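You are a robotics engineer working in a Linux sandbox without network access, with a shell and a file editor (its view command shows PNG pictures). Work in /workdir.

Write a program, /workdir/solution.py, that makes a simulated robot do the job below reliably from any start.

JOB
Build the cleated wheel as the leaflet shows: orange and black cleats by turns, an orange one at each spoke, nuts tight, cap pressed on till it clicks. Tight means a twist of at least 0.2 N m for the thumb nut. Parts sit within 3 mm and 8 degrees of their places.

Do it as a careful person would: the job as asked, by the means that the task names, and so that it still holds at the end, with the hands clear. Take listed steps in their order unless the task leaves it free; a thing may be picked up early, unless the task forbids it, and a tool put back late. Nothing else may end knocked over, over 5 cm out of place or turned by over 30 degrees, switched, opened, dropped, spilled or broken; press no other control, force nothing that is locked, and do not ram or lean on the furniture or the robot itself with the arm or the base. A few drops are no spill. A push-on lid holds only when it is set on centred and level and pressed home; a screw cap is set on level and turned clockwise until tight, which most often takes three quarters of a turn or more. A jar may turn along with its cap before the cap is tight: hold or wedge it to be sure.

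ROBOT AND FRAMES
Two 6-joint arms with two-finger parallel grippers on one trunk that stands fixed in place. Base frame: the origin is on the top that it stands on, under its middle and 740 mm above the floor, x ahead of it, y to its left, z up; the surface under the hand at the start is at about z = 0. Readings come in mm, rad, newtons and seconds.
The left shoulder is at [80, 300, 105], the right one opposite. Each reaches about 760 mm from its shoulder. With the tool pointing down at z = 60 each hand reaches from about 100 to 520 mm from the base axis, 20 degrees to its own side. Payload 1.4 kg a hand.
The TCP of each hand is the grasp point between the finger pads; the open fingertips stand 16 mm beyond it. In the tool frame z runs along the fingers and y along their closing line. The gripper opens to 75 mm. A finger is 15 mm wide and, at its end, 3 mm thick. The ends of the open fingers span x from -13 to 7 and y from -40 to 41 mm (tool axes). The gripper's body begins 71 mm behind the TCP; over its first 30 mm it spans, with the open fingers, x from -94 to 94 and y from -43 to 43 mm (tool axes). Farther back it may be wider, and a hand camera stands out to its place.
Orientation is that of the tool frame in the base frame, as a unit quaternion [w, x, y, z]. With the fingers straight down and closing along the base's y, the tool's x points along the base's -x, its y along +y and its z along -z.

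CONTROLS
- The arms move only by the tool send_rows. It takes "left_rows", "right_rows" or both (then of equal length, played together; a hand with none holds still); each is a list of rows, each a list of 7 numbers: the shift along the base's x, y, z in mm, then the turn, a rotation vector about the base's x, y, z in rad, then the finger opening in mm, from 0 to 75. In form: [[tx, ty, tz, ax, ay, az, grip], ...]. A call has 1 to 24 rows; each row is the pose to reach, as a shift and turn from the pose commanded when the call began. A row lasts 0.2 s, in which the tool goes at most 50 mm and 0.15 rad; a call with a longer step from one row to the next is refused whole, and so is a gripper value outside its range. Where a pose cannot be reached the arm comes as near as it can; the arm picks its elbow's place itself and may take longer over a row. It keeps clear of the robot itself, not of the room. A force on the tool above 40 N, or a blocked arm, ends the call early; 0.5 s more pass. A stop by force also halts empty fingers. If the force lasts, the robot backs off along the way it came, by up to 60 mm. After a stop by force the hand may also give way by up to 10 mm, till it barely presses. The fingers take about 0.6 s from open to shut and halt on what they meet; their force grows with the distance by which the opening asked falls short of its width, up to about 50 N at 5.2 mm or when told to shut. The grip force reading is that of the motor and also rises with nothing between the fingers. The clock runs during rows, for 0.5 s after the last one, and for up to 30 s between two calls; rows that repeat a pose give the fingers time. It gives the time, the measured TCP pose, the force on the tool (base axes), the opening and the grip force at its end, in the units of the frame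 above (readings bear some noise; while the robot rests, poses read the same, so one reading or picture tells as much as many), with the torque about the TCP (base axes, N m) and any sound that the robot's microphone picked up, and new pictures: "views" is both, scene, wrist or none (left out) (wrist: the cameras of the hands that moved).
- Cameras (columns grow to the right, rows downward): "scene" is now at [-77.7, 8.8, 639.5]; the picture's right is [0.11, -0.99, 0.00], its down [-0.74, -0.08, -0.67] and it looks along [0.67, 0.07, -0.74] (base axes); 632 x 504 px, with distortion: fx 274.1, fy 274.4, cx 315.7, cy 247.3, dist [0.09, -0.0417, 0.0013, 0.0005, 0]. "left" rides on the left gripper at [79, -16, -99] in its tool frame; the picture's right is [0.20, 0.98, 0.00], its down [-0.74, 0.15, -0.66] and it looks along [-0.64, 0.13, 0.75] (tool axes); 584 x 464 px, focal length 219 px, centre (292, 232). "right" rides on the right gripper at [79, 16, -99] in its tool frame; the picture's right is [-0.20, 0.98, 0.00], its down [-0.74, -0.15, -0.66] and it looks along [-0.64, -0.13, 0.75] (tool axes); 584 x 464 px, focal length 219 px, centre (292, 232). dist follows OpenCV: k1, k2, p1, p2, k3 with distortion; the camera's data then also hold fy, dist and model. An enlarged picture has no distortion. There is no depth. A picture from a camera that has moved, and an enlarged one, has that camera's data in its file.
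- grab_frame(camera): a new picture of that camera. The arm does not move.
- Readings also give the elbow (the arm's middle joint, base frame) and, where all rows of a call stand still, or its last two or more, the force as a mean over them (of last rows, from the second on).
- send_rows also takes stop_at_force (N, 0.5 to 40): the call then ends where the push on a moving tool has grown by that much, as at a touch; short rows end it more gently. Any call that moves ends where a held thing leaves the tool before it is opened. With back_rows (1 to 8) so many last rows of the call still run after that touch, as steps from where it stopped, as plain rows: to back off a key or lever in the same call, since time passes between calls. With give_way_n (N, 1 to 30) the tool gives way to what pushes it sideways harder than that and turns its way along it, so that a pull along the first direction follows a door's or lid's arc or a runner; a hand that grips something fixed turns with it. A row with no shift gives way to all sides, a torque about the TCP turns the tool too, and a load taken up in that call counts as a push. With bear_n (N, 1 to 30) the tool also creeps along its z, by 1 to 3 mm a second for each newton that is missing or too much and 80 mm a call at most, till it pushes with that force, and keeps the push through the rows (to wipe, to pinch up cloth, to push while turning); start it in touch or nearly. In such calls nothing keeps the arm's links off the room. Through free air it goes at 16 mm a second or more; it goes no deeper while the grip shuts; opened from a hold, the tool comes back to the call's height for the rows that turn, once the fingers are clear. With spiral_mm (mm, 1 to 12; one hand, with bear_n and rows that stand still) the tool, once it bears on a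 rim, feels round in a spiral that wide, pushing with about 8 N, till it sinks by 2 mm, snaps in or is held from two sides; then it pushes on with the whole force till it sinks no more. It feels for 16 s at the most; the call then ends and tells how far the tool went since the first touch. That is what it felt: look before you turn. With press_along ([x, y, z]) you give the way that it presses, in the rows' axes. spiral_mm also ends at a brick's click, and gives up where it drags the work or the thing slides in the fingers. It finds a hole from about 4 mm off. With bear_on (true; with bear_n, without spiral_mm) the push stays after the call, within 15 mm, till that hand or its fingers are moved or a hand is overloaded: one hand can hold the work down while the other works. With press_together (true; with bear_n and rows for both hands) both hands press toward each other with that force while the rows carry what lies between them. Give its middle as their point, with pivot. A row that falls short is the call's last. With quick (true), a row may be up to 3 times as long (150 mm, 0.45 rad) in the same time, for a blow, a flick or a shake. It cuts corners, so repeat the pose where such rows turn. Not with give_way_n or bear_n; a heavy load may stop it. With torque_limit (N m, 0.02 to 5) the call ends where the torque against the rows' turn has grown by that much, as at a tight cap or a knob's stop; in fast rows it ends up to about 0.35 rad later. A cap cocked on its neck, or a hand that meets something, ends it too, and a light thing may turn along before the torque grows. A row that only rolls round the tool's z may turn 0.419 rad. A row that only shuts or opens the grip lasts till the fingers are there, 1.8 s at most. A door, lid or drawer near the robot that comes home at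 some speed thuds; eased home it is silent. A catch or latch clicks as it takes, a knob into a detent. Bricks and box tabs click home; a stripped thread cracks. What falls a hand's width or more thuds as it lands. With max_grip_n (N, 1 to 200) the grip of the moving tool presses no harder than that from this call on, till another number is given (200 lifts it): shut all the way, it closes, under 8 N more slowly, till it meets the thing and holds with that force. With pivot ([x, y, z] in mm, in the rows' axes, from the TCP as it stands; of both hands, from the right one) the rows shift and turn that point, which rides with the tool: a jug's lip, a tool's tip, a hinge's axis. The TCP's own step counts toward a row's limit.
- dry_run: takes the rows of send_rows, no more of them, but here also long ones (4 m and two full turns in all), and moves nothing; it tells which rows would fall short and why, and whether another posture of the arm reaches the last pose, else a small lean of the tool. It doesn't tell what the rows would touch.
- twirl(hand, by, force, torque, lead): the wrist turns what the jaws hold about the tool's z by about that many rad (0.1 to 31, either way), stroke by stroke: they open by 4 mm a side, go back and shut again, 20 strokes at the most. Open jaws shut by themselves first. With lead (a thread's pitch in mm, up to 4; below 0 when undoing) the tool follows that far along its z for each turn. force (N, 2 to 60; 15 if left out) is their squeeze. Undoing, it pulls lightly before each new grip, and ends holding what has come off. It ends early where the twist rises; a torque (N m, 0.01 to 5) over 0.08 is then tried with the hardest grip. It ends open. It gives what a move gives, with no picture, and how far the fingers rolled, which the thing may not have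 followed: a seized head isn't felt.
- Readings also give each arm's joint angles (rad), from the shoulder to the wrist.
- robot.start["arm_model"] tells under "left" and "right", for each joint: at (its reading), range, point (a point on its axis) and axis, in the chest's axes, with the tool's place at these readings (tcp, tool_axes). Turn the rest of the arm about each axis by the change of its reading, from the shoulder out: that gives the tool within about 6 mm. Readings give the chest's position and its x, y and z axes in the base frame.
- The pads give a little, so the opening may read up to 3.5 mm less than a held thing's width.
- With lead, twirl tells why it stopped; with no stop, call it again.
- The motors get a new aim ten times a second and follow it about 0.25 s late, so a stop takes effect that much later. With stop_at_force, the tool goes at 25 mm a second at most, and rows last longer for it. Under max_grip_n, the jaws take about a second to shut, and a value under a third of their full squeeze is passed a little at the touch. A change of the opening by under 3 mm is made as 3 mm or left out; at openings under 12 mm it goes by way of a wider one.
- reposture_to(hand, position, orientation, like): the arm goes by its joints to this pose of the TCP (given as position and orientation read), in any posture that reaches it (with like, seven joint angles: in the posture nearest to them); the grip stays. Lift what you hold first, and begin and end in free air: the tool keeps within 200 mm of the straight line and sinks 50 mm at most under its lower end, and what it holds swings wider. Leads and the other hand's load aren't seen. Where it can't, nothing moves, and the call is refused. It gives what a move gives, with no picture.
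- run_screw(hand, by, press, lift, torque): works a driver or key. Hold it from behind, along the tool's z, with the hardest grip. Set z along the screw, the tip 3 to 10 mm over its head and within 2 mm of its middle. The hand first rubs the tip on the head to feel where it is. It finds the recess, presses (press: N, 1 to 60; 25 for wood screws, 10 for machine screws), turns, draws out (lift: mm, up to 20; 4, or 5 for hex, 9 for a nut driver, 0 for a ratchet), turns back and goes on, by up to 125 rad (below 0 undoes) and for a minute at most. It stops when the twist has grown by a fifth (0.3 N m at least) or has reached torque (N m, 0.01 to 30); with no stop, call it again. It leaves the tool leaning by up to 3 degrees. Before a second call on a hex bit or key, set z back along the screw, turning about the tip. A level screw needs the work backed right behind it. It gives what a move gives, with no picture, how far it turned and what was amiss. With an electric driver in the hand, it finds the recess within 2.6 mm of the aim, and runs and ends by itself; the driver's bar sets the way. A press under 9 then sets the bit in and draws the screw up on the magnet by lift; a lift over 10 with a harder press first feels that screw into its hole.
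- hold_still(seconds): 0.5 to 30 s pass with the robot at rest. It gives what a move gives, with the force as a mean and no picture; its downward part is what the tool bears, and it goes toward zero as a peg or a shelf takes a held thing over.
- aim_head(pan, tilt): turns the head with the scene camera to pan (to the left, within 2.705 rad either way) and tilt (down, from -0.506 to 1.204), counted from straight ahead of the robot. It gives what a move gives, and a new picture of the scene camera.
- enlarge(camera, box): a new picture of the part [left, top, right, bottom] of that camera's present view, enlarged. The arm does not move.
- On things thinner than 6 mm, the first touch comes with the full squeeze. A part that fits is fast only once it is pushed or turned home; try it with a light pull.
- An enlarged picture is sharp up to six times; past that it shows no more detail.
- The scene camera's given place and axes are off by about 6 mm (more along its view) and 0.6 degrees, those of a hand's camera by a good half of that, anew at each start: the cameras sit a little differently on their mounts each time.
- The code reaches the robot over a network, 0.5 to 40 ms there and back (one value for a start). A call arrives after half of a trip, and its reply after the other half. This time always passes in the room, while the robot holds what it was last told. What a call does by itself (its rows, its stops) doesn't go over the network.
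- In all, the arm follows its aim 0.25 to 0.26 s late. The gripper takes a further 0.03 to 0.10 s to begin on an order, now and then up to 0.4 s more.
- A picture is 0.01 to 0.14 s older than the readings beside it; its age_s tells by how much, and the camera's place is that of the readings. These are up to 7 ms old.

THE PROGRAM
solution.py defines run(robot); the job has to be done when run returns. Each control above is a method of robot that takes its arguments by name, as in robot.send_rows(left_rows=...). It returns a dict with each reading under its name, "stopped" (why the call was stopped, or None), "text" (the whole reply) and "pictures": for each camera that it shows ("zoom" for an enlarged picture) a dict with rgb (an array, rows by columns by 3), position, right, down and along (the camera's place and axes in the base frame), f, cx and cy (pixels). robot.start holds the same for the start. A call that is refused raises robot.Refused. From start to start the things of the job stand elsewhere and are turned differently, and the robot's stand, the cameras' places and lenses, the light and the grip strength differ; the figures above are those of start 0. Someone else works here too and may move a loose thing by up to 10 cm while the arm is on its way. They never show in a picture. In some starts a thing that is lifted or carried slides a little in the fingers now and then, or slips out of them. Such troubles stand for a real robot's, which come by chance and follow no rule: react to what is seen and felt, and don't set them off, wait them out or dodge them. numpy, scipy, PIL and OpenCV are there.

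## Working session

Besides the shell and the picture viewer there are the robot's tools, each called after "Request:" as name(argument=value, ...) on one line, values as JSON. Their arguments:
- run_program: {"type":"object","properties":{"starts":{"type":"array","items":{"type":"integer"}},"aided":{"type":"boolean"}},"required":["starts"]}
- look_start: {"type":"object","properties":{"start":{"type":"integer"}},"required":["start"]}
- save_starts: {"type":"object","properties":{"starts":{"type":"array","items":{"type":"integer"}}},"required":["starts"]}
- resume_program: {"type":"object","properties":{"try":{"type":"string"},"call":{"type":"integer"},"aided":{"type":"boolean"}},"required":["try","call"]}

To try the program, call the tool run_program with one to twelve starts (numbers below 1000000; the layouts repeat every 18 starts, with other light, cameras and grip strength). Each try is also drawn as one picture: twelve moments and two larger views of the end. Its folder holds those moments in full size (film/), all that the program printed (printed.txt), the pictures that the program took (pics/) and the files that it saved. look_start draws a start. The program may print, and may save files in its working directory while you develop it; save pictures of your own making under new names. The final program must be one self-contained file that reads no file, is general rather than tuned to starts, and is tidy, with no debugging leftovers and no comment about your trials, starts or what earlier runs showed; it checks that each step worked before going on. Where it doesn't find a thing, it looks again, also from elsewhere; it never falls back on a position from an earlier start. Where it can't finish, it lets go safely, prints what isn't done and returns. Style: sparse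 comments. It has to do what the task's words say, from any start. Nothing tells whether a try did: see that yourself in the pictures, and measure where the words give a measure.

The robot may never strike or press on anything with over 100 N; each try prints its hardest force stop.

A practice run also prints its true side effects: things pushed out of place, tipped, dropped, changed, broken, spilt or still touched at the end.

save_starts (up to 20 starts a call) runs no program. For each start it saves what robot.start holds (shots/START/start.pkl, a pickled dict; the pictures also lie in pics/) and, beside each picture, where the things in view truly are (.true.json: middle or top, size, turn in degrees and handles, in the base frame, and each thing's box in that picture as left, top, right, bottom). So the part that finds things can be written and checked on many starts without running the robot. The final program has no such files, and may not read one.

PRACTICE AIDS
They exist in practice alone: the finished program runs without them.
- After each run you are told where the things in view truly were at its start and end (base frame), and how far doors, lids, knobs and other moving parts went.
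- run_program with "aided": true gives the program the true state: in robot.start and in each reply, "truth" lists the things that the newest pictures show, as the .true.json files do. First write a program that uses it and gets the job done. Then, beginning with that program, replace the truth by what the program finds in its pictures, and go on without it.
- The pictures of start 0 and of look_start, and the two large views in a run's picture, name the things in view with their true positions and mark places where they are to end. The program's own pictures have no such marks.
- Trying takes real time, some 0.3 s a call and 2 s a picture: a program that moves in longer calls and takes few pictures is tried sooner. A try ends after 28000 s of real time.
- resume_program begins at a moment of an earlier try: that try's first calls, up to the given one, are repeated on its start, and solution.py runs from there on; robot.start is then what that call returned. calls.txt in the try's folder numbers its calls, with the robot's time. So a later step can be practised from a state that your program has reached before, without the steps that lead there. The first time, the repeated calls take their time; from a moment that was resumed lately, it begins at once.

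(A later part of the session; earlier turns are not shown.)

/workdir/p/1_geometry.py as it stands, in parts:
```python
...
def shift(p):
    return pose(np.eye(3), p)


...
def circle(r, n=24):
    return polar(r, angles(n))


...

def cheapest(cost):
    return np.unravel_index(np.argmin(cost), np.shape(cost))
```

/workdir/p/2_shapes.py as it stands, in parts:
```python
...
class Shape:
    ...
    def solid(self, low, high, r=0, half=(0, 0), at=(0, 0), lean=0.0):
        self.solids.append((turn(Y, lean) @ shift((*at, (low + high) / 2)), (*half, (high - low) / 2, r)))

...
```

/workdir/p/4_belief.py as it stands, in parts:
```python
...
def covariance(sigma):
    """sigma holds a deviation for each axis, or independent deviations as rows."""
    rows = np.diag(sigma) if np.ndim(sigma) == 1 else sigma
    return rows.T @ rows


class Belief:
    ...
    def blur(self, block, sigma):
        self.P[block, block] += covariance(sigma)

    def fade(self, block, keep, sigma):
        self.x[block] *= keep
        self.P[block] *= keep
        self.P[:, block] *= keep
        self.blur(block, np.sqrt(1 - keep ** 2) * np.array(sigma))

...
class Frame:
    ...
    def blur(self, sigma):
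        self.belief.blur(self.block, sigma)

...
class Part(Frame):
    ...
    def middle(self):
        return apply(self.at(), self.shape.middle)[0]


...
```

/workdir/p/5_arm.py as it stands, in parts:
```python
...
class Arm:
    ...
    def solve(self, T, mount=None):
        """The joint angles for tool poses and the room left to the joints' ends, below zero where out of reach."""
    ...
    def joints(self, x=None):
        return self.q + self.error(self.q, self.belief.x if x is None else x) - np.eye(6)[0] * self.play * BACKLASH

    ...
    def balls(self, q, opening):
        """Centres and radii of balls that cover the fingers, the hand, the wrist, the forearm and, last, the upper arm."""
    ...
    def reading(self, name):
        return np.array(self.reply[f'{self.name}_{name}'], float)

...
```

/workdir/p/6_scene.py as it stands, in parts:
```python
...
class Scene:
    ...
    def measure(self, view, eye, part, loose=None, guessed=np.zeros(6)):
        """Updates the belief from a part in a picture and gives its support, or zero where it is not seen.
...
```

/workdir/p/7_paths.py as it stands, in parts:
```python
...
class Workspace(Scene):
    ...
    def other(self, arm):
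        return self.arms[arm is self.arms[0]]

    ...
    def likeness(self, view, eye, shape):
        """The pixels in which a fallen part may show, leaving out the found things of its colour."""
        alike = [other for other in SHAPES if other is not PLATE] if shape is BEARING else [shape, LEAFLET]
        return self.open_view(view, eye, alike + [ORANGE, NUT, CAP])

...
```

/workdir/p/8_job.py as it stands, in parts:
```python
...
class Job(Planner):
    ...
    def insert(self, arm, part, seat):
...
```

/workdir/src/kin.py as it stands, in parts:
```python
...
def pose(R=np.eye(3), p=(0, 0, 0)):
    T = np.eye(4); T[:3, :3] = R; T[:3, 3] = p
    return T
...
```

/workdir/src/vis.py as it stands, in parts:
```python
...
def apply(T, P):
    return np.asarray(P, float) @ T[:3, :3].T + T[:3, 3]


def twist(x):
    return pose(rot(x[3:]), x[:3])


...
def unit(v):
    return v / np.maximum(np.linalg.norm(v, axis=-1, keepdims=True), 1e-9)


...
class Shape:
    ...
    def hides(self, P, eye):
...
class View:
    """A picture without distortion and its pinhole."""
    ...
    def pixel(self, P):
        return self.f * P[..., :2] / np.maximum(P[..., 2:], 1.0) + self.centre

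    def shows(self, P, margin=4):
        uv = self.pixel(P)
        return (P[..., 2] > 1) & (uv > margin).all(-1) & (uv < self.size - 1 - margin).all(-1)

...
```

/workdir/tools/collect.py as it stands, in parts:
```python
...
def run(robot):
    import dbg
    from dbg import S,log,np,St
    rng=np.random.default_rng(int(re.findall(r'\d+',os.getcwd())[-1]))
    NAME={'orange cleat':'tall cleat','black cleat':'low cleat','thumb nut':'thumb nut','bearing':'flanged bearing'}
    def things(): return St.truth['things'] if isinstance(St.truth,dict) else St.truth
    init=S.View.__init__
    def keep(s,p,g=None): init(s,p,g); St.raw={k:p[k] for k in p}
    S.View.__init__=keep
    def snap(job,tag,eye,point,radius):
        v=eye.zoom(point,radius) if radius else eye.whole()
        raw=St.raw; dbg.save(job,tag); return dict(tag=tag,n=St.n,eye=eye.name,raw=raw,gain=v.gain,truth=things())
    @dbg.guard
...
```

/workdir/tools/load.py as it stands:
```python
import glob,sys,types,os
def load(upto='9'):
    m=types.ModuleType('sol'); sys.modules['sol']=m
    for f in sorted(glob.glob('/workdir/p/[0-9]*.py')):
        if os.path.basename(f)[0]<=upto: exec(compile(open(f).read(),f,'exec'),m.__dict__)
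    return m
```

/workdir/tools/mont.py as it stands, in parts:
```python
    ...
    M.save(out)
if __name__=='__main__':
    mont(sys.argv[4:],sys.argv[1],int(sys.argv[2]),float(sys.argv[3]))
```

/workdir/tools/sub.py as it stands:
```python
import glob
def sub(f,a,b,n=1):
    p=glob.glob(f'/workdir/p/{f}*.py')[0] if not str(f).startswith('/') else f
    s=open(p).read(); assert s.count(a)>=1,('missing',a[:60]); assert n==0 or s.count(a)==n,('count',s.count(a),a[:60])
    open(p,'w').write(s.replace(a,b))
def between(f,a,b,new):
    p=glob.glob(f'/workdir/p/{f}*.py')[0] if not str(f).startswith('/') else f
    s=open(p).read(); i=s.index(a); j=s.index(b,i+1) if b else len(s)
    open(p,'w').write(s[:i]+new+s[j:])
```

Request:
run_program(starts=[0,1,2,9], aided=true)

```text
start 0: the program ran to its end; ended at 603 s after 436 calls; force stops 0; side effects: none; picture: runs/056_start0/film.png
truly, at the start (base frame, mm): wheel drum middle [252.0, 250.0, 23.0], turned -95.0 degrees; tall cleat middle [355.0, -171.0, 27.0], turned -82.0 degrees; low cleat middle [368.0, -270.0, 27.0], turned -82.0 degrees; tall cleat middle [361.0, -220.0, 27.0], turned -82.0 degrees; low cleat middle [374.0, -319.0, 27.0], turned -82.0 degrees; tall cleat middle [404.0, -164.0, 27.0], turned -82.0 degrees; low cleat middle [417.0, -263.0, 27.0], turned -82.0 degrees; tall cleat middle [411.0, -213.0, 27.0], turned -82.0 degrees; low cleat middle [424.0, -313.0, 27.0], turned -82.0 degrees; tall cleat middle [454.0, -157.0, 27.0], turned -82.0 degrees; low cleat middle [467.0, -256.0, 27.0], turned -82.0 degrees; tall cleat middle [460.0, -207.0, 27.0], turned -82.0 degrees; low cleat middle [474.0, -306.0, 27.0], turned -82.0 degrees; clamp plate middle [292.0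, 446.0, 8.0], turned -114.0 degrees; flanged bearing middle [470.0, 240.0, 11.0], turned -83.0 degrees; thumb nut middle [261.0, -339.0, 13.0], turned -65.0 degrees
truly, at the end (base frame, mm): wheel drum middle [252.0, 250.0, 23.0], turned -95.0 degrees; tall cleat middle [124.0, -15.0, 23.0], turned -61.0 degrees; low cleat middle [285.0, -172.0, 7.0], turned -42.0 degrees; tall cleat middle [402.0, -282.0, 14.0], turned -173.0 degrees; low cleat middle [336.0, -325.0, 9.0], turned -94.0 degrees; tall cleat middle [97.0, 81.0, 23.0], turned -32.0 degrees; low cleat middle [438.0, -268.0, 20.0], turned 8.0 degrees; tall cleat middle [410.0, -214.0, 27.0], turned -83.0 degrees; low cleat middle [424.0, -314.0, 27.0], turned -85.0 degrees; tall cleat middle [437.0, -221.0, 10.0], turned -170.0 degrees; low cleat middle [467.0, -257.0, 27.0], turned -82.0 degrees; tall cleat middle [460.0, -207.0, 27.0], turned -71.0 degrees; low cleat middle [474.0, -306.0, 27.0], turned -82.0 degrees; clamp plate middle [292.0, 446.0, 8.0], turned -114.0 degrees; flanged bearing middle [470.0, 240.0, 11.0], turned -83.0 degrees; thumb nut middle [261.0, -339.0, 13.0], turned -65.0 degrees

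start 1: the program ran to its end; ended at 506 s after 399 calls; force stops 0; side effects: none; picture: runs/056_start1/film.png
truly, at the start (base frame, mm): wheel drum middle [271.0, 209.0, 23.0], turned -109.0 degrees; tall cleat middle [258.0, -215.0, 27.0], turned -72.0 degrees; low cleat middle [290.0, -310.0, 27.0], turned -72.0 degrees; tall cleat middle [274.0, -263.0, 27.0], turned -72.0 degrees; low cleat middle [305.0, -358.0, 27.0], turned -72.0 degrees; tall cleat middle [306.0, -200.0, 27.0], turned -72.0 degrees; low cleat middle [337.0, -295.0, 27.0], turned -72.0 degrees; tall cleat middle [321.0, -247.0, 27.0], turned -72.0 degrees; low cleat middle [353.0, -342.0, 27.0], turned -72.0 degrees; tall cleat middle [353.0, -184.0, 27.0], turned -72.0 degrees; low cleat middle [385.0, -279.0, 27.0], turned -72.0 degrees; tall cleat middle [369.0, -232.0, 27.0], turned -72.0 degrees; low cleat middle [400.0, -327.0, 27.0], turned -72.0 degrees; clamp plate middle [242.0, 463.0, 8.0], turned -130.0 degrees; flanged bearing middle [413.0, 319.0, 11.0], turned -72.0 degrees; thumb nut middle [319.0, -419.0, 13.0], turned -87.0 degrees
truly, at the end (base frame, mm): wheel drum middle [271.0, 209.0, 23.0], turned -109.0 degrees; tall cleat middle [122.0, -13.0, 23.0], turned -149.0 degrees; low cleat middle [291.0, -318.0, 21.0], turned -72.0 degrees; tall cleat middle [290.0, -252.0, 14.0], turned 26.0 degrees; low cleat middle [354.0, -249.0, 14.0], turned -166.0 degrees; tall cleat middle [123.0, 107.0, 23.0], turned 0.0 degrees; low cleat middle [317.0, -313.0, 11.0], turned -167.0 degrees; tall cleat middle [321.0, -248.0, 27.0], turned -65.0 degrees; low cleat middle [309.0, -280.0, 18.0], turned -65.0 degrees; tall cleat middle [407.0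, -198.0, 6.0], turned -155.0 degrees; low cleat middle [384.0, -279.0, 27.0], turned -72.0 degrees; tall cleat middle [369.0, -239.0, 24.0], turned -72.0 degrees; low cleat middle [400.0, -327.0, 27.0], turned -72.0 degrees; clamp plate middle [242.0, 463.0, 8.0], turned -130.0 degrees; flanged bearing middle [413.0, 319.0, 11.0], turned -72.0 degrees; thumb nut middle [319.0, -419.0, 13.0], turned -87.0 degrees

start 2: the program ran to its end; ended at 422 s after 335 calls; force stops 0; side effects: none; picture: runs/056_start2/film.png
truly, at the start (base frame, mm): wheel drum middle [235.0, 202.0, 23.0], turned -102.0 degrees; tall cleat middle [243.0, -193.0, 27.0], turned -85.0 degrees; low cleat middle [251.0, -292.0, 27.0], turned -85.0 degrees; tall cleat middle [247.0, -243.0, 27.0], turned -85.0 degrees; low cleat middle [255.0, -342.0, 27.0], turned -85.0 degrees; tall cleat middle [293.0, -189.0, 27.0], turned -85.0 degrees; low cleat middle [301.0, -288.0, 27.0], turned -85.0 degrees; tall cleat middle [297.0, -239.0, 27.0], turned -85.0 degrees; low cleat middle [305.0, -338.0, 27.0], turned -85.0 degrees; tall cleat middle [343.0, -185.0, 27.0], turned -85.0 degrees; low cleat middle [351.0, -284.0, 27.0], turned -85.0 degrees; tall cleat middle [347.0, -235.0, 27.0], turned -85.0 degrees; low cleat middle [355.0, -334.0, 27.0], turned -85.0 degrees; clamp plate middle [286.0, 397.0, 8.0], turned -84.0 degrees; flanged bearing middle [488.0, 246.0, 11.0], turned -71.0 degrees; thumb nut middle [162.0, -315.0, 13.0], turned -87.0 degrees
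truly, at the end (base frame, mm): wheel drum middle [235.0, 202.0, 23.0], turned -102.0 degrees; tall cleat middle [121.0, -15.0, 23.0], turned -180.0 degrees; low cleat middle [286.0, -273.0, 27.0], turned -97.0 degrees; tall cleat middle [278.0, -170.0, 27.0], turned 92.0 degrees; low cleat middle [221.0, -384.0, 7.0], turned 50.0 degrees; tall cleat middle [123.0, 82.0, 23.0], turned 1.0 degrees; low cleat middle [149.0, -282.0, 9.0], turned 74.0 degrees; tall cleat middle [303.0, -238.0, 27.0], turned -91.0 degrees; low cleat middle [417.0, -309.0, 7.0], turned 23.0 degrees; tall cleat middle [355.0, -187.0, 27.0], turned -87.0 degrees; low cleat middle [355.0, -283.0, 27.0], turned -89.0 degrees; tall cleat middle [353.0, -236.0, 27.0], turned -86.0 degrees; low cleat middle [356.0, -336.0, 27.0], turned -88.0 degrees; clamp plate middle [286.0, 397.0, 8.0], turned -84.0 degrees; flanged bearing middle [488.0, 246.0, 11.0], turned -71.0 degrees; thumb nut middle [162.0, -315.0, 13.0], turned -87.0 degrees

start 9: the program ran to its end; ended at 553 s after 409 calls; force stops 0; side effects: none; picture: runs/056_start9/film.png
truly, at the start (base frame, mm): wheel drum middle [182.0, -127.0, 23.0], turned -108.0 degrees; tall cleat middle [147.0, -453.0, 27.0], turned -81.0 degrees; low cleat middle [162.0, -552.0, 27.0], turned -81.0 degrees; tall cleat middle [154.0, -503.0, 27.0], turned -81.0 degrees; low cleat middle [170.0, -601.0, 27.0], turned -81.0 degrees; tall cleat middle [196.0, -446.0, 27.0], turned -81.0 degrees; low cleat middle [211.0, -544.0, 27.0], turned -81.0 degrees; tall cleat middle [204.0, -495.0, 27.0], turned -81.0 degrees; low cleat middle [219.0, -594.0, 27.0], turned -81.0 degrees; tall cleat middle [245.0, -438.0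, 27.0], turned -81.0 degrees; low cleat middle [261.0, -537.0, 27.0], turned -81.0 degrees; tall cleat middle [253.0, -487.0, 27.0], turned -81.0 degrees; low cleat middle [268.0, -586.0, 27.0], turned -81.0 degrees; clamp plate middle [217.0, 96.0, 8.0], turned -145.0 degrees; flanged bearing middle [426.0, 27.0, 11.0], turned -102.0 degrees; thumb nut middle [90.0, -549.0, 13.0], turned -91.0 degrees
truly, at the end (base frame, mm): wheel drum middle [182.0, -127.0, 23.0], turned -108.0 degrees; tall cleat middle [-28.0, -550.0, 23.0], turned -30.0 degrees; tall cleat middle [181.0, -505.0, 10.0], turned 10.0 degrees; low cleat middle [323.0, -490.0, 7.0], turned -115.0 degrees; tall cleat middle [315.0, -190.0, 23.0], turned 120.0 degrees; low cleat middle [315.0, -551.0, 9.0], turned -40.0 degrees; tall cleat middle [204.0, -495.0, 27.0], turned -81.0 degrees; low cleat middle [310.0, -516.0, 7.0], turned -82.0 degrees; tall cleat middle [206.0, -539.0, 25.0], turned 106.0 degrees; low cleat middle [262.0, -549.0, 22.0], turned 154.0 degrees; tall cleat middle [253.0, -487.0, 27.0], turned -81.0 degrees; low cleat middle [268.0, -586.0, 27.0], turned -81.0 degrees; clamp plate middle [217.0, 96.0, 8.0], turned -145.0 degrees; flanged bearing middle [426.0, 27.0, 11.0], turned -102.0 degrees; thumb nut middle [376.0, -546.0, 13.0], turned -62.0 degrees; thumb nut middle [320.0, -688.0, 13.0], turned -81.0 degrees
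```

```bash
cd /workdir && cat > tools/cases.py <<'E'
import sys,glob,pickle,os; sys.path.insert(0,'/workdir/tools')
from load import load
S=load()
import numpy as np,cv2
np.set_printoptions(precision=2,suppress=True,linewidth=200)
SH={v.name:v for v in vars(S).values() if isinstance(v,S.Shape)}
def restore(path):
    class U(pickle.Unpickler):
        def persistent_load(s,i): return None if i=='ROB' else SH[i]
    return U(open(path,'rb')).load()[0]
def cases(pat='056_*'):
    for f in sorted(glob.glob(f'/workdir/runs/{pat}/data/*.pkl')):
        c=pickle.load(open(f,'rb')); c['dir']=os.path.dirname(os.path.dirname(f)); c['name']=c['dir'].split('start')[1]+'/'+os.path.basename(f)[:-4]; yield c
def grid(ims,cols,scale,out='/workdir/tmp/a.png'):
    ims=[cv2.resize(np.clip(i,0,255).astype('u1'),(int(584*scale),int(464*scale)),interpolation=cv2.INTER_AREA) for i in ims]
    ims+=[ims[0]*0]*(-len(ims)%cols)
    cv2.imwrite(out,np.vstack([np.hstack(ims[k:k+cols]) for k in range(0,len(ims),cols)])[...,::-1])
E
python3 - <<'E'
import sys; sys.path.insert(0,'/workdir/tools')
from cases import *
ims=[]
for c in cases():
    ds=[]
    for s in c['shots'][1:]:
        d=S.unit(c['point']-np.array(s['raw']['position'])); ds.append(f"{np.degrees(np.arccos(-d[2])):.0f}@{np.degrees(np.arctan2(d[1],d[0])):.0f}/{np.linalg.norm(c['point']-np.array(s['raw']['position'])):.0f}")
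    print(c['name'],c['i'],c['point'].round(),ds)
    if c['name'] in('0/5','1/3'): ims+=[S.View(s['raw'],s['gain']).rgb for s in c['shots'][1:5]]
grid(ims,4,.62)
E
```

```text
0/2 2 [ 387. -275.   15.] ['41@-31/829', '29@78/256', '36@3/338', '29@-71/257', '5@-80/259']
0/3 7 [ 479. -283.   15.] ['45@-28/886', '20@93/260', '35@2/258', '29@-72/258', '5@45/259']
0/4 3 [ 482. -241.   15.] ['44@-24/875', '29@80/257', '36@6/259', '28@-69/257', '4@-66/258']
0/5 9 [ 354. -315.   15.] ['41@-37/826', '29@73/257', '36@-1/259', '29@-76/259', '6@-95/255']
0/6 10 [ 430. -304.   15.] ['44@-32/863', '29@75/255', '36@0/260', '29@-74/259', '5@-40/258']
0/7 6 [ 348. -161.   15.] ['36@-22/775', '36@104/262', '35@24/260', '28@-50/259', '5@-52/259']
1/2 2 [ 388. -246.   15.] ['42@-28/815', '36@75/264', '36@5/262', '27@-80/267', '8@-135/256']
1/3 7 [ 308. -243.   15.] ['38@-32/770', '28@99/259', '36@15/262', '27@-68/266', '7@-130/256']
1/4 3 [ 271. -299.   15.] ['38@-40/772', '28@73/260', '36@8/261', '25@-65/260', '1@-91/254']
1/5 9 [ 358. -229.   15.] ['40@-28/793', '38@87/265', '36@15/262', '27@-68/266', '10@153/268']
1/6 10 [ 296. -215.   15.] ['36@-30/755', '27@102/258', '36@19/262', '27@-55/266', '6@-118/257']
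2/3 7 [ 274. -213.   15.] ['35@-31/742', '30@95/256', '36@22/261', '28@-52/261', '6@77/264']
2/4 3 [ 337. -273.   15.] ['40@-33/794', '30@77/252', '36@4/261', '27@-70/261', '6@65/263']
2/6 10 [ 326. -215.   15.] ['37@-28/769', '35@86/268', '36@19/261', '28@-54/262', '6@98/263']
2/7 6 [ 328. -249.   15.] ['38@-31/781', '28@88/253', '36@7/260', '29@-59/261', '6@79/263']
9/2 2 [ 190. -582.   15.] ['45@-63/873', '33@0/261', '36@-64/262', '30@-137/256', '5@-123/261']
9/3 7 [ 285. -540.   15.] ['46@-54/883', '36@35/259', '24@-42/259', '29@-117/256', '4@-100/259']
9/4 3 [ 193. -432.   15.] ['39@-55/788', '31@14/263', '35@-34/264', '19@-89/260', '11@-45/264']
9/5 9 [ 254. -418.   15.] ['40@-49/805', '30@40/261', '36@-33/263', '29@-100/253', '3@-98/258']
9/6 10 [ 238. -467.   15.] ['42@-53/823', '29@32/259', '36@-41/264', '29@-114/254', '5@42/256']
9/7 6 [ 254. -463.   15.] ['42@-52/827', '30@35/259', '36@-39/262', '29@-113/254', '5@-129/259']
```

View /workdir/tmp/a.png

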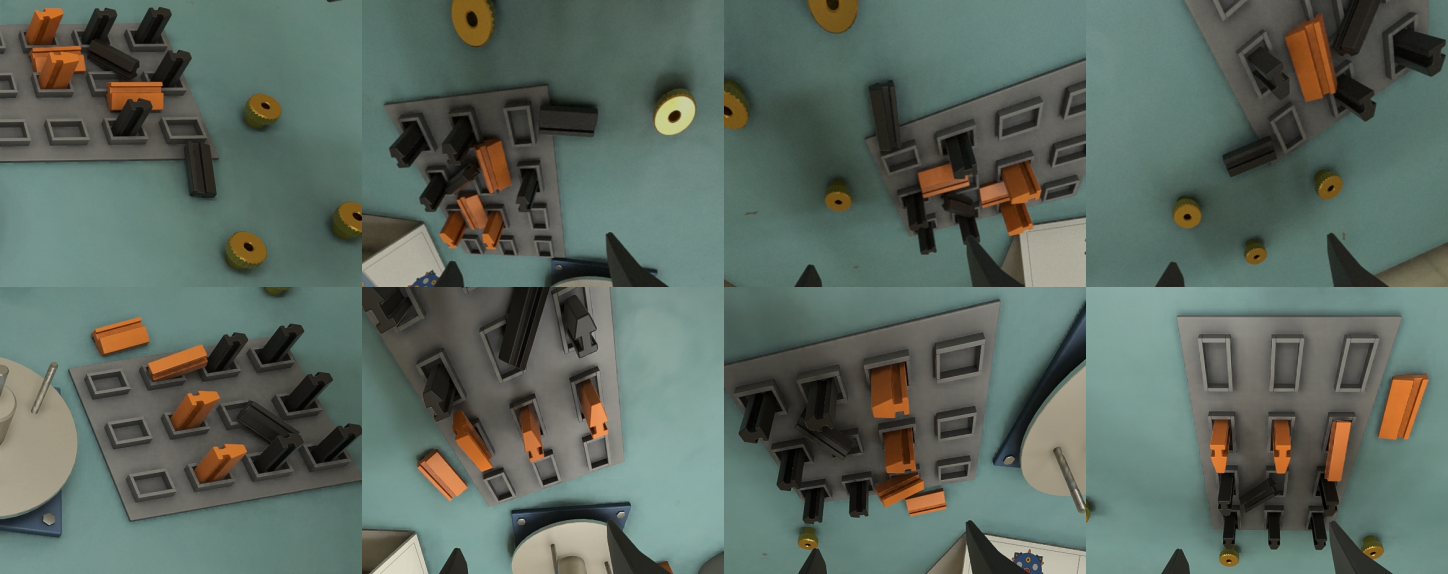

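```bash
cd /workdir && python3 - <<'E'
import sys; sys.path.insert(0,'/workdir/tools')
from cases import *
ims=[]
def shade(view):
    r,g,b=cv2.split(cv2.GaussianBlur(view.rgb,(0,0),1.0)); v=np.maximum(r,g)
    return np.clip((100-v)/45,0,1)*((g-r<2+.07*v)&(r-b<.3*v+4)&(b-r<.15*v+2))
for c in cases():
    if c['name'] in('0/5','2/6','9/6'):
        vs=[S.View(s['raw'],s['gain']) for s in c['shots'][1:6]]
        ims+=[v.rgb*1.3 for v in vs]*(c['name']!='0/5')+[np.dstack([shade(v)*255]*3) for v in vs]
grid(ims,5,.5)
E
```

```text
(no output)
```

View /workdir/tmp/a.png

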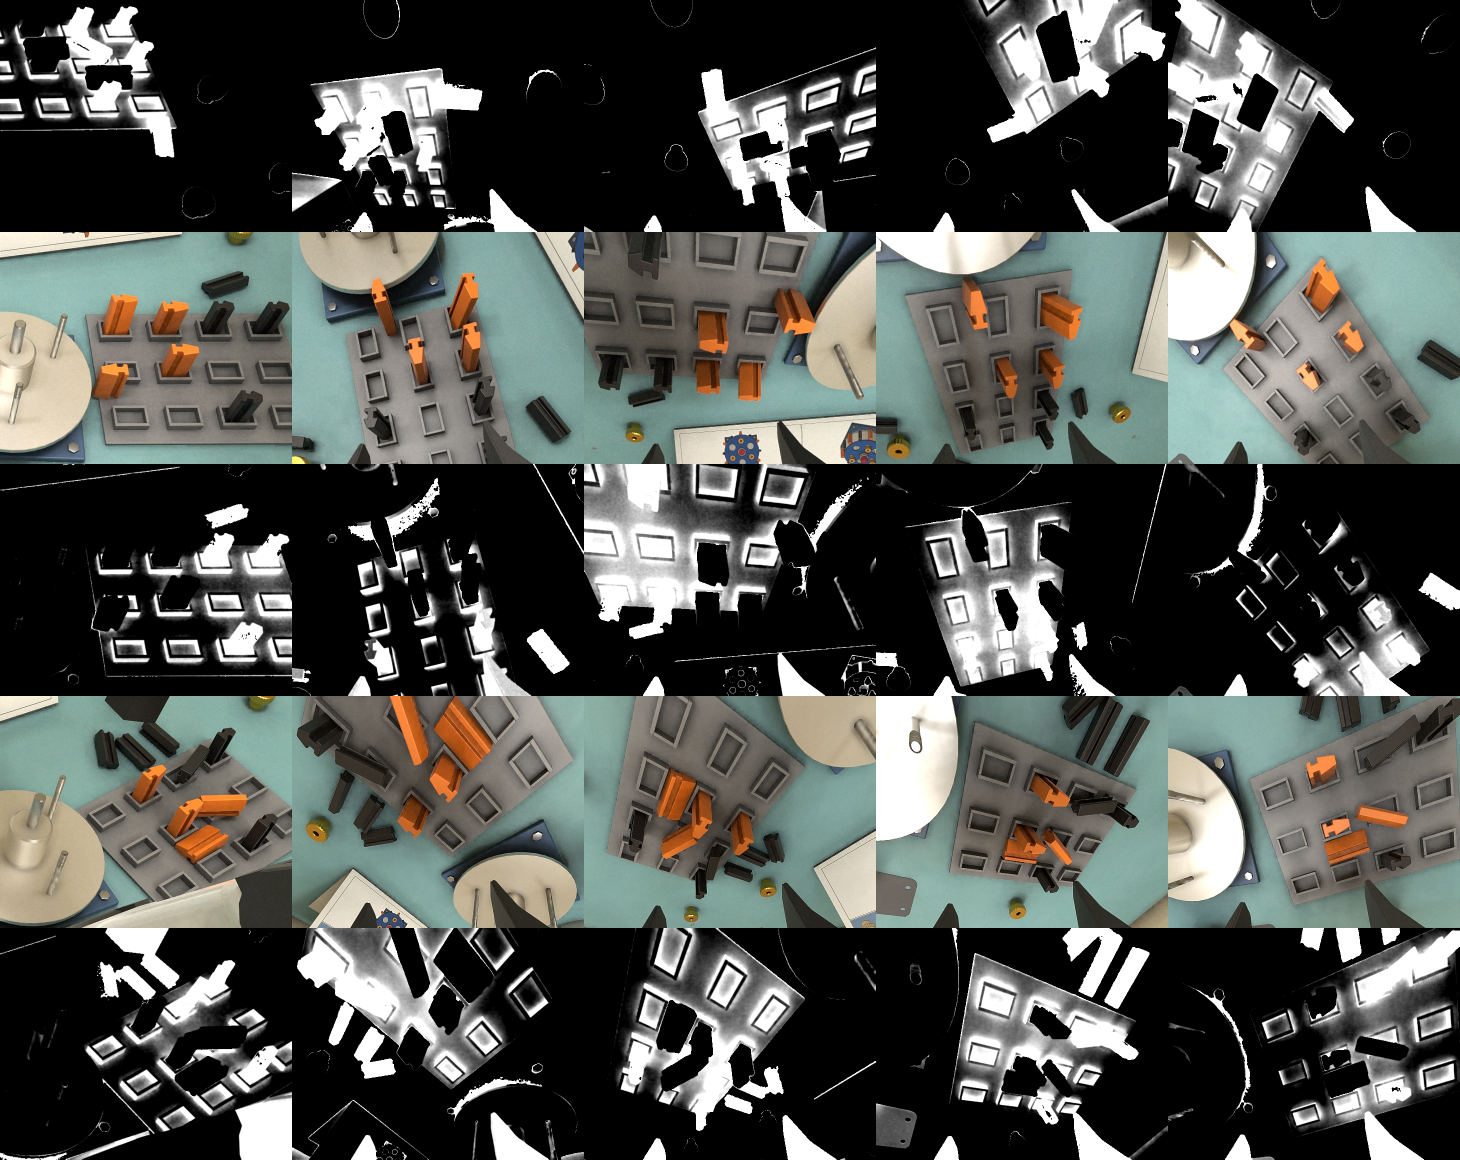

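```bash
cd /workdir && python3 - <<'E'
import sys; sys.path.insert(0,'tools')
from sub import *
sub(1,'''def cheapest(cost):''','''def depths(origin, rays, solids, margin=0.0):
    """The multiples of the rays at which they first meet a solid."""
    nearest = np.full(len(rays), np.inf)
    for T, (x, y, z, r) in solids:
        o, d = (origin - T[:3, 3]) @ T[:3, :3], (rays @ T[:3, :3]).T + 1e-9
        centres, halves = -o[:, None] / d, (np.array([[x + r], [y + r], [z]]) + margin) / abs(d)
        if r:
            run = d[0] ** 2 + d[1] ** 2
            centres[0] = -o[:2] @ d[:2] / run
            halves[0] = np.sqrt(np.maximum(centres[0] ** 2 - (o[:2] @ o[:2] - (r + margin) ** 2) / run, 0))
        near, far = (centres - halves).max(0), (centres + halves).min(0)
        nearest = np.where((0 < near) & (near < far), np.minimum(nearest, near), nearest)
    return nearest


def cheapest(cost):''')
E
cat > p/6b_shots.py <<'E'
# ---------------------------------------------------------------- parts that lie anyhow

VOXEL = 2.5
UNKNOWN = 0.45


def looks_like(shape, other):
    return other is shape or shape is BEARING and other.colours[0][0] in ('pale', 'black') or (shape, other) == (BEARING, RACK)


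class Shot:
    """A picture with its camera's pose and the depth of the known things in it."""

    def __init__(self, view, camera, robot):
        self.view, self.camera = view, camera
        pixels = np.stack(np.meshgrid(*(np.arange(0, n, 4) for n in view.size)), -1)
        self.rays = np.dstack([(pixels - view.centre) / view.f, np.ones(pixels.shape[:2])]) @ camera[:3, :3].T
        self.depth = self.robot_depth = self.cast(robot, 3)

    def cast(self, solids, margin):
        return depths(self.camera[:3, 3], self.rays.reshape(-1, 3), solids, margin).reshape(self.rays.shape[:2])

    def sees(self, P):
        """The rows and columns of points, and which are in the picture with nothing in front of them."""
        P = apply(inv(self.camera), P)
        u, v = np.round(np.clip(self.view.pixel(P), 0, self.view.size - 4)).astype(int).T
        return v, u, self.view.shows(P) & (self.depth[(v + 2) // 4, (u + 2) // 4] > P[:, 2] - 5)

    def votes(self, P, likeness, alike):
        """How much the colour at each point speaks for a part being there, where the solids alike have that colour too."""
        v, u, seen = self.sees(P)
        explained = np.isfinite(self.cast(alike, 2))[(v + 2) // 4, (u + 2) // 4]
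        return np.where(seen, np.minimum(likeness[v, u], np.where(explained, UNKNOWN, 1)), UNKNOWN)


def climb(shape, poses, volume, corner, freedom):
    """Shifts and turns each pose till the shape lies within the volume. Gives the poses and their scores."""
    body, poses = (shape.body - shape.middle).astype('f4'), poses @ shift(shape.middle)
    for size in np.geomspace(9, 0.8, 36):
        steps = RANDOM.normal(0, size * np.repeat([1, 1.4 / shape.reach], 3) * freedom, (len(poses), 8, 6))
        steps[:, 0] = 0
        trials = pose(rot(steps[..., 3:]) @ poses[:, None, :3, :3], poses[:, None, :3, 3] + steps[..., :3])
        cells = np.round(apply((shift(-corner) @ trials / VOXEL).astype('f4'), body)).astype(int)
        score = volume.take(np.ravel_multi_index(np.moveaxis(cells, -1, 0), volume.shape, mode='clip')).mean(2)
        poses = trials[np.arange(len(poses)), score.argmax(1)]
    return poses @ shift(-shape.middle), score.max(1)


def fit_all(shape, T, shots):
    """Fits a shape's edges to several pictures at once. Gives the pose and the share of the edges that are seen."""
    edges = []
    for shot in shots:
        eye = (inv(T) @ shot.camera)[:3, 3]
        samples = shape.samples(eye)[::2]
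        samples = samples[shot.sees(apply(T, samples[:, :3]))[2]]
        edges.append(samples[~shape.hides(samples[:, :3], eye)] - np.r_[shape.middle, np.zeros(4)])
    T, prior = T @ shift(shape.middle), inv(covariance([3] * 3 + [4 / shape.reach] * 3))
    for width in (2.5, 1.6, 1.0, 0.7):
        fits = [shot.view.fit(some, inv(shot.camera) @ T, np.zeros(6), prior * (2.5 / width) ** 2, [width])
                for shot, some in zip(shots, edges) if len(some) > 8]
        pull = sum(((info + prior * (2.5 / width) ** 2) @ x for x, info, _ in fits), np.zeros(6))
        T = T @ twist(solve(sum((info for _, info, _ in fits), prior), pull))
    return T @ shift(-shape.middle), sum(fit[2].sum() for fit in fits) / (sum(len(fit[2]) for fit in fits) + 40)
E
cat > tools/proto.py <<'E'
import sys,time; sys.path.insert(0,'/workdir/tools')
from cases import *
from scipy import ndimage
NAME={'orange cleat':'tall cleat','black cleat':'low cleat'}
def prep(c):
    shots=[]; x=None
    for s in c['shots'][1:]:
        j=restore(f"{c['dir']}/ck/{s['n']}.pkl")
        if x is not None:
            keep=np.ones(len(x),bool)
            for a in j.arms: keep[a.slack]=False
            j.belief.x[keep]=x[keep]; j.belief.P[np.ix_(keep,keep)]=P[np.ix_(keep,keep)]
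            for a in j.arms: j.belief.fade(a.slack,0,S.SLACK)
        eye={e.name:e for e in [j.head]+[a.eye for a in j.arms]}[s['eye']]
        v=S.View(s['raw'],s['gain'])
        j.measure(v,eye,j.rack,S.NUDGED); x,P=j.belief.x,j.belief.P
        rob=[(S.shift(ce),(0,0,r,r)) for a in j.arms for ce,r in zip(*a.balls(a.joints(),a.reading('opening'))) if np.linalg.norm(ce-eye.at()[:3,3])>80]
        shots.append(S.Shot(v,eye.at(),rob))
    t={(x['name'],*x['centre']):x for s in c['shots'] for x in s['truth'] if 'centre' in x}
    return j,shots,list(t.values())
if __name__=='__main__':
    out=[]
    for c in cases():
        j,shots,t=prep(c)
        for s in shots: s.view.blurs={};s.view.maps={};s.view.masks={}; s.view.tone=None; s.view.rgb=s.view.rgb.astype('f2')
        err=[round(min(np.linalg.norm(p.middle()-x['centre']) for x in t if x['name']==NAME[p.shape.name])) if p.found else None for p in j.cleats]
        print(c['name'],c['i'],err)
        class Pk(pickle.Pickler):
            def persistent_id(s,o): return o.name if isinstance(o,S.Shape) else None
        os.makedirs('/workdir/tmp/prep',exist_ok=True)
        with open('/workdir/tmp/prep/'+c['name'].replace('/','_')+'.pkl','wb') as f: Pk(f).dump(((j,shots,t,c['i'],c['point']),0))
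E
time python3 tools/proto.py
```

```text
0/2 2 [3, 4, None, 1, 1, 1, 1, 1, 1, 1, 1, 1]
0/3 7 [3, 4, 4, 1, 1, 2, 2, None, 2, 1, 2, 2]
0/4 3 [3, 4, 4, None, 1, 1, 1, 2, 1, 3, 1, 1]
0/5 9 [3, 4, 4, None, 1, 1, 1, 2, 1, None, 1, 1]
0/6 10 [3, 4, 4, None, 1, 1, 1, 2, 1, 2, None, 1]
0/7 6 [3, 4, 4, None, 1, 1, None, 2, 1, 2, 5, 2]
1/2 2 [2, 1, None, 1, 1, 8, 1, 1, 1, 1, 1, 1]
1/3 7 [2, 2, None, 1, 1, 9, 2, None, 1, 1, 1, 2]
1/4 3 [2, 2, None, None, 1, 9, 11, 4, 1, 1, 1, 1]
1/5 9 [2, 2, None, 1, 1, 9, 11, 8, 1, None, 1, 2]
1/6 10 [2, 2, None, 1, 2, 9, 10, 8, 1, 17, None, 2]
2/3 7 [4, 2, None, 1, 2, 2, 1, None, 2, 49, 2, 2]
2/4 3 [4, 2, None, None, 2, 2, 2, 2, 2, 49, 2, 2]
2/6 10 [4, 2, None, None, 1, 1, 2, 1, 2, None, None, 2]
2/7 6 [4, 2, None, None, 1, 1, None, 1, 2, None, 2, 2]
9/2 2 [13, 10, None, 12, 12, 12, 12, 12, 12, 11, 12, 12]
9/3 7 [13, 10, 50, 13, 12, 12, 12, None, 13, 12, 13, 13]
9/4 3 [13, 10, 50, None, 12, 12, 12, None, 13, 12, 13, 13]
9/5 9 [13, 10, 50, 12, 13, 13, 13, None, 20, None, 13, 14]
9/6 10 [13, 10, 50, 12, 13, 13, 13, None, 24, 3, None, 14]
9/7 6 [13, 10, 50, 12, 12, 13, None, None, 23, 3, None, 13]
real	0m50.498s
user	1m0.296s
sys	0m0.481s
```

```bash
cd /workdir && cat > tools/off.py <<'E'
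import sys,time; sys.path.insert(0,'/workdir/tools')
from cases import *
from scipy import ndimage
from numpy.linalg import norm,inv
NAME={'orange cleat':'tall cleat','black cleat':'low cleat'}
def get(name):
    j,shots,t,i,point=restore(f'/workdir/tmp/prep/{name}.pkl')
    for s in shots: s.view.rgb=s.view.rgb.astype('f4'); s.view.tone=np.sqrt(s.view.rgb+10)*10
    d=np.array([min((np.array(x['centre'])-p.middle() for x in t if x['name']==NAME[p.shape.name]),key=norm) for p in j.cleats if p.parent is j.rack])
    off=np.median(d,0)
    for x in t: x['centre']=np.array(x['centre'])-off
    return j,shots,t,i,point
ALL=[os.path.basename(f)[:-4] for f in sorted(glob.glob('/workdir/tmp/prep/*.pkl'))]
def draw(shot,poses,base=None):
    im=np.ascontiguousarray(np.clip(shot.view.rgb*1.3 if base is None else np.dstack([base*255]*3),0,255).astype('u1'))
    for shape,T,col in poses:
        eye=(inv(T)@shot.camera)[:3,3]; e=shape.samples(eye); e=e[~shape.hides(e[:,:3],eye)]
        for p in shot.view.pixel(S.apply(inv(shot.camera)@T,e[:,:3])): cv2.circle(im,tuple(int(v) for v in np.clip(np.round(p*16),-1e6,1e6)),14,col,-1,cv2.LINE_AA,4)
    return im
E
python3 - <<'E'
import sys; sys.path.insert(0,'/workdir/tools')
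from off import *
def shade(view,scale):
    r,g,b=cv2.split(cv2.GaussianBlur(view.rgb,(0,0),1.0)); 
    grey=(g-r<2+.07*g)&(r-b<.3*g+4)&(b-r<.15*g+2)
    level=np.minimum(np.where(grey,g,.8*g),125)
    ref=ndimage.percentile_filter(level[::8,::8],75,int(60*scale/8)|1)
    ref=cv2.resize(cv2.blur(ref,(5,5)),g.shape[::-1])
    return np.clip((.85-g/ref)/.35,0,1)*grey
ims=[]
for n in ('0_5','2_6','9_6','1_3'):
    j,shots,t,i,point=get(n)
    ims+=[draw(s,[],shade(s.view,s.view.f/norm(s.camera[:3,3]-point))) for s in shots]
grid(ims,5,.5)
E
```

```text
(no output)
```

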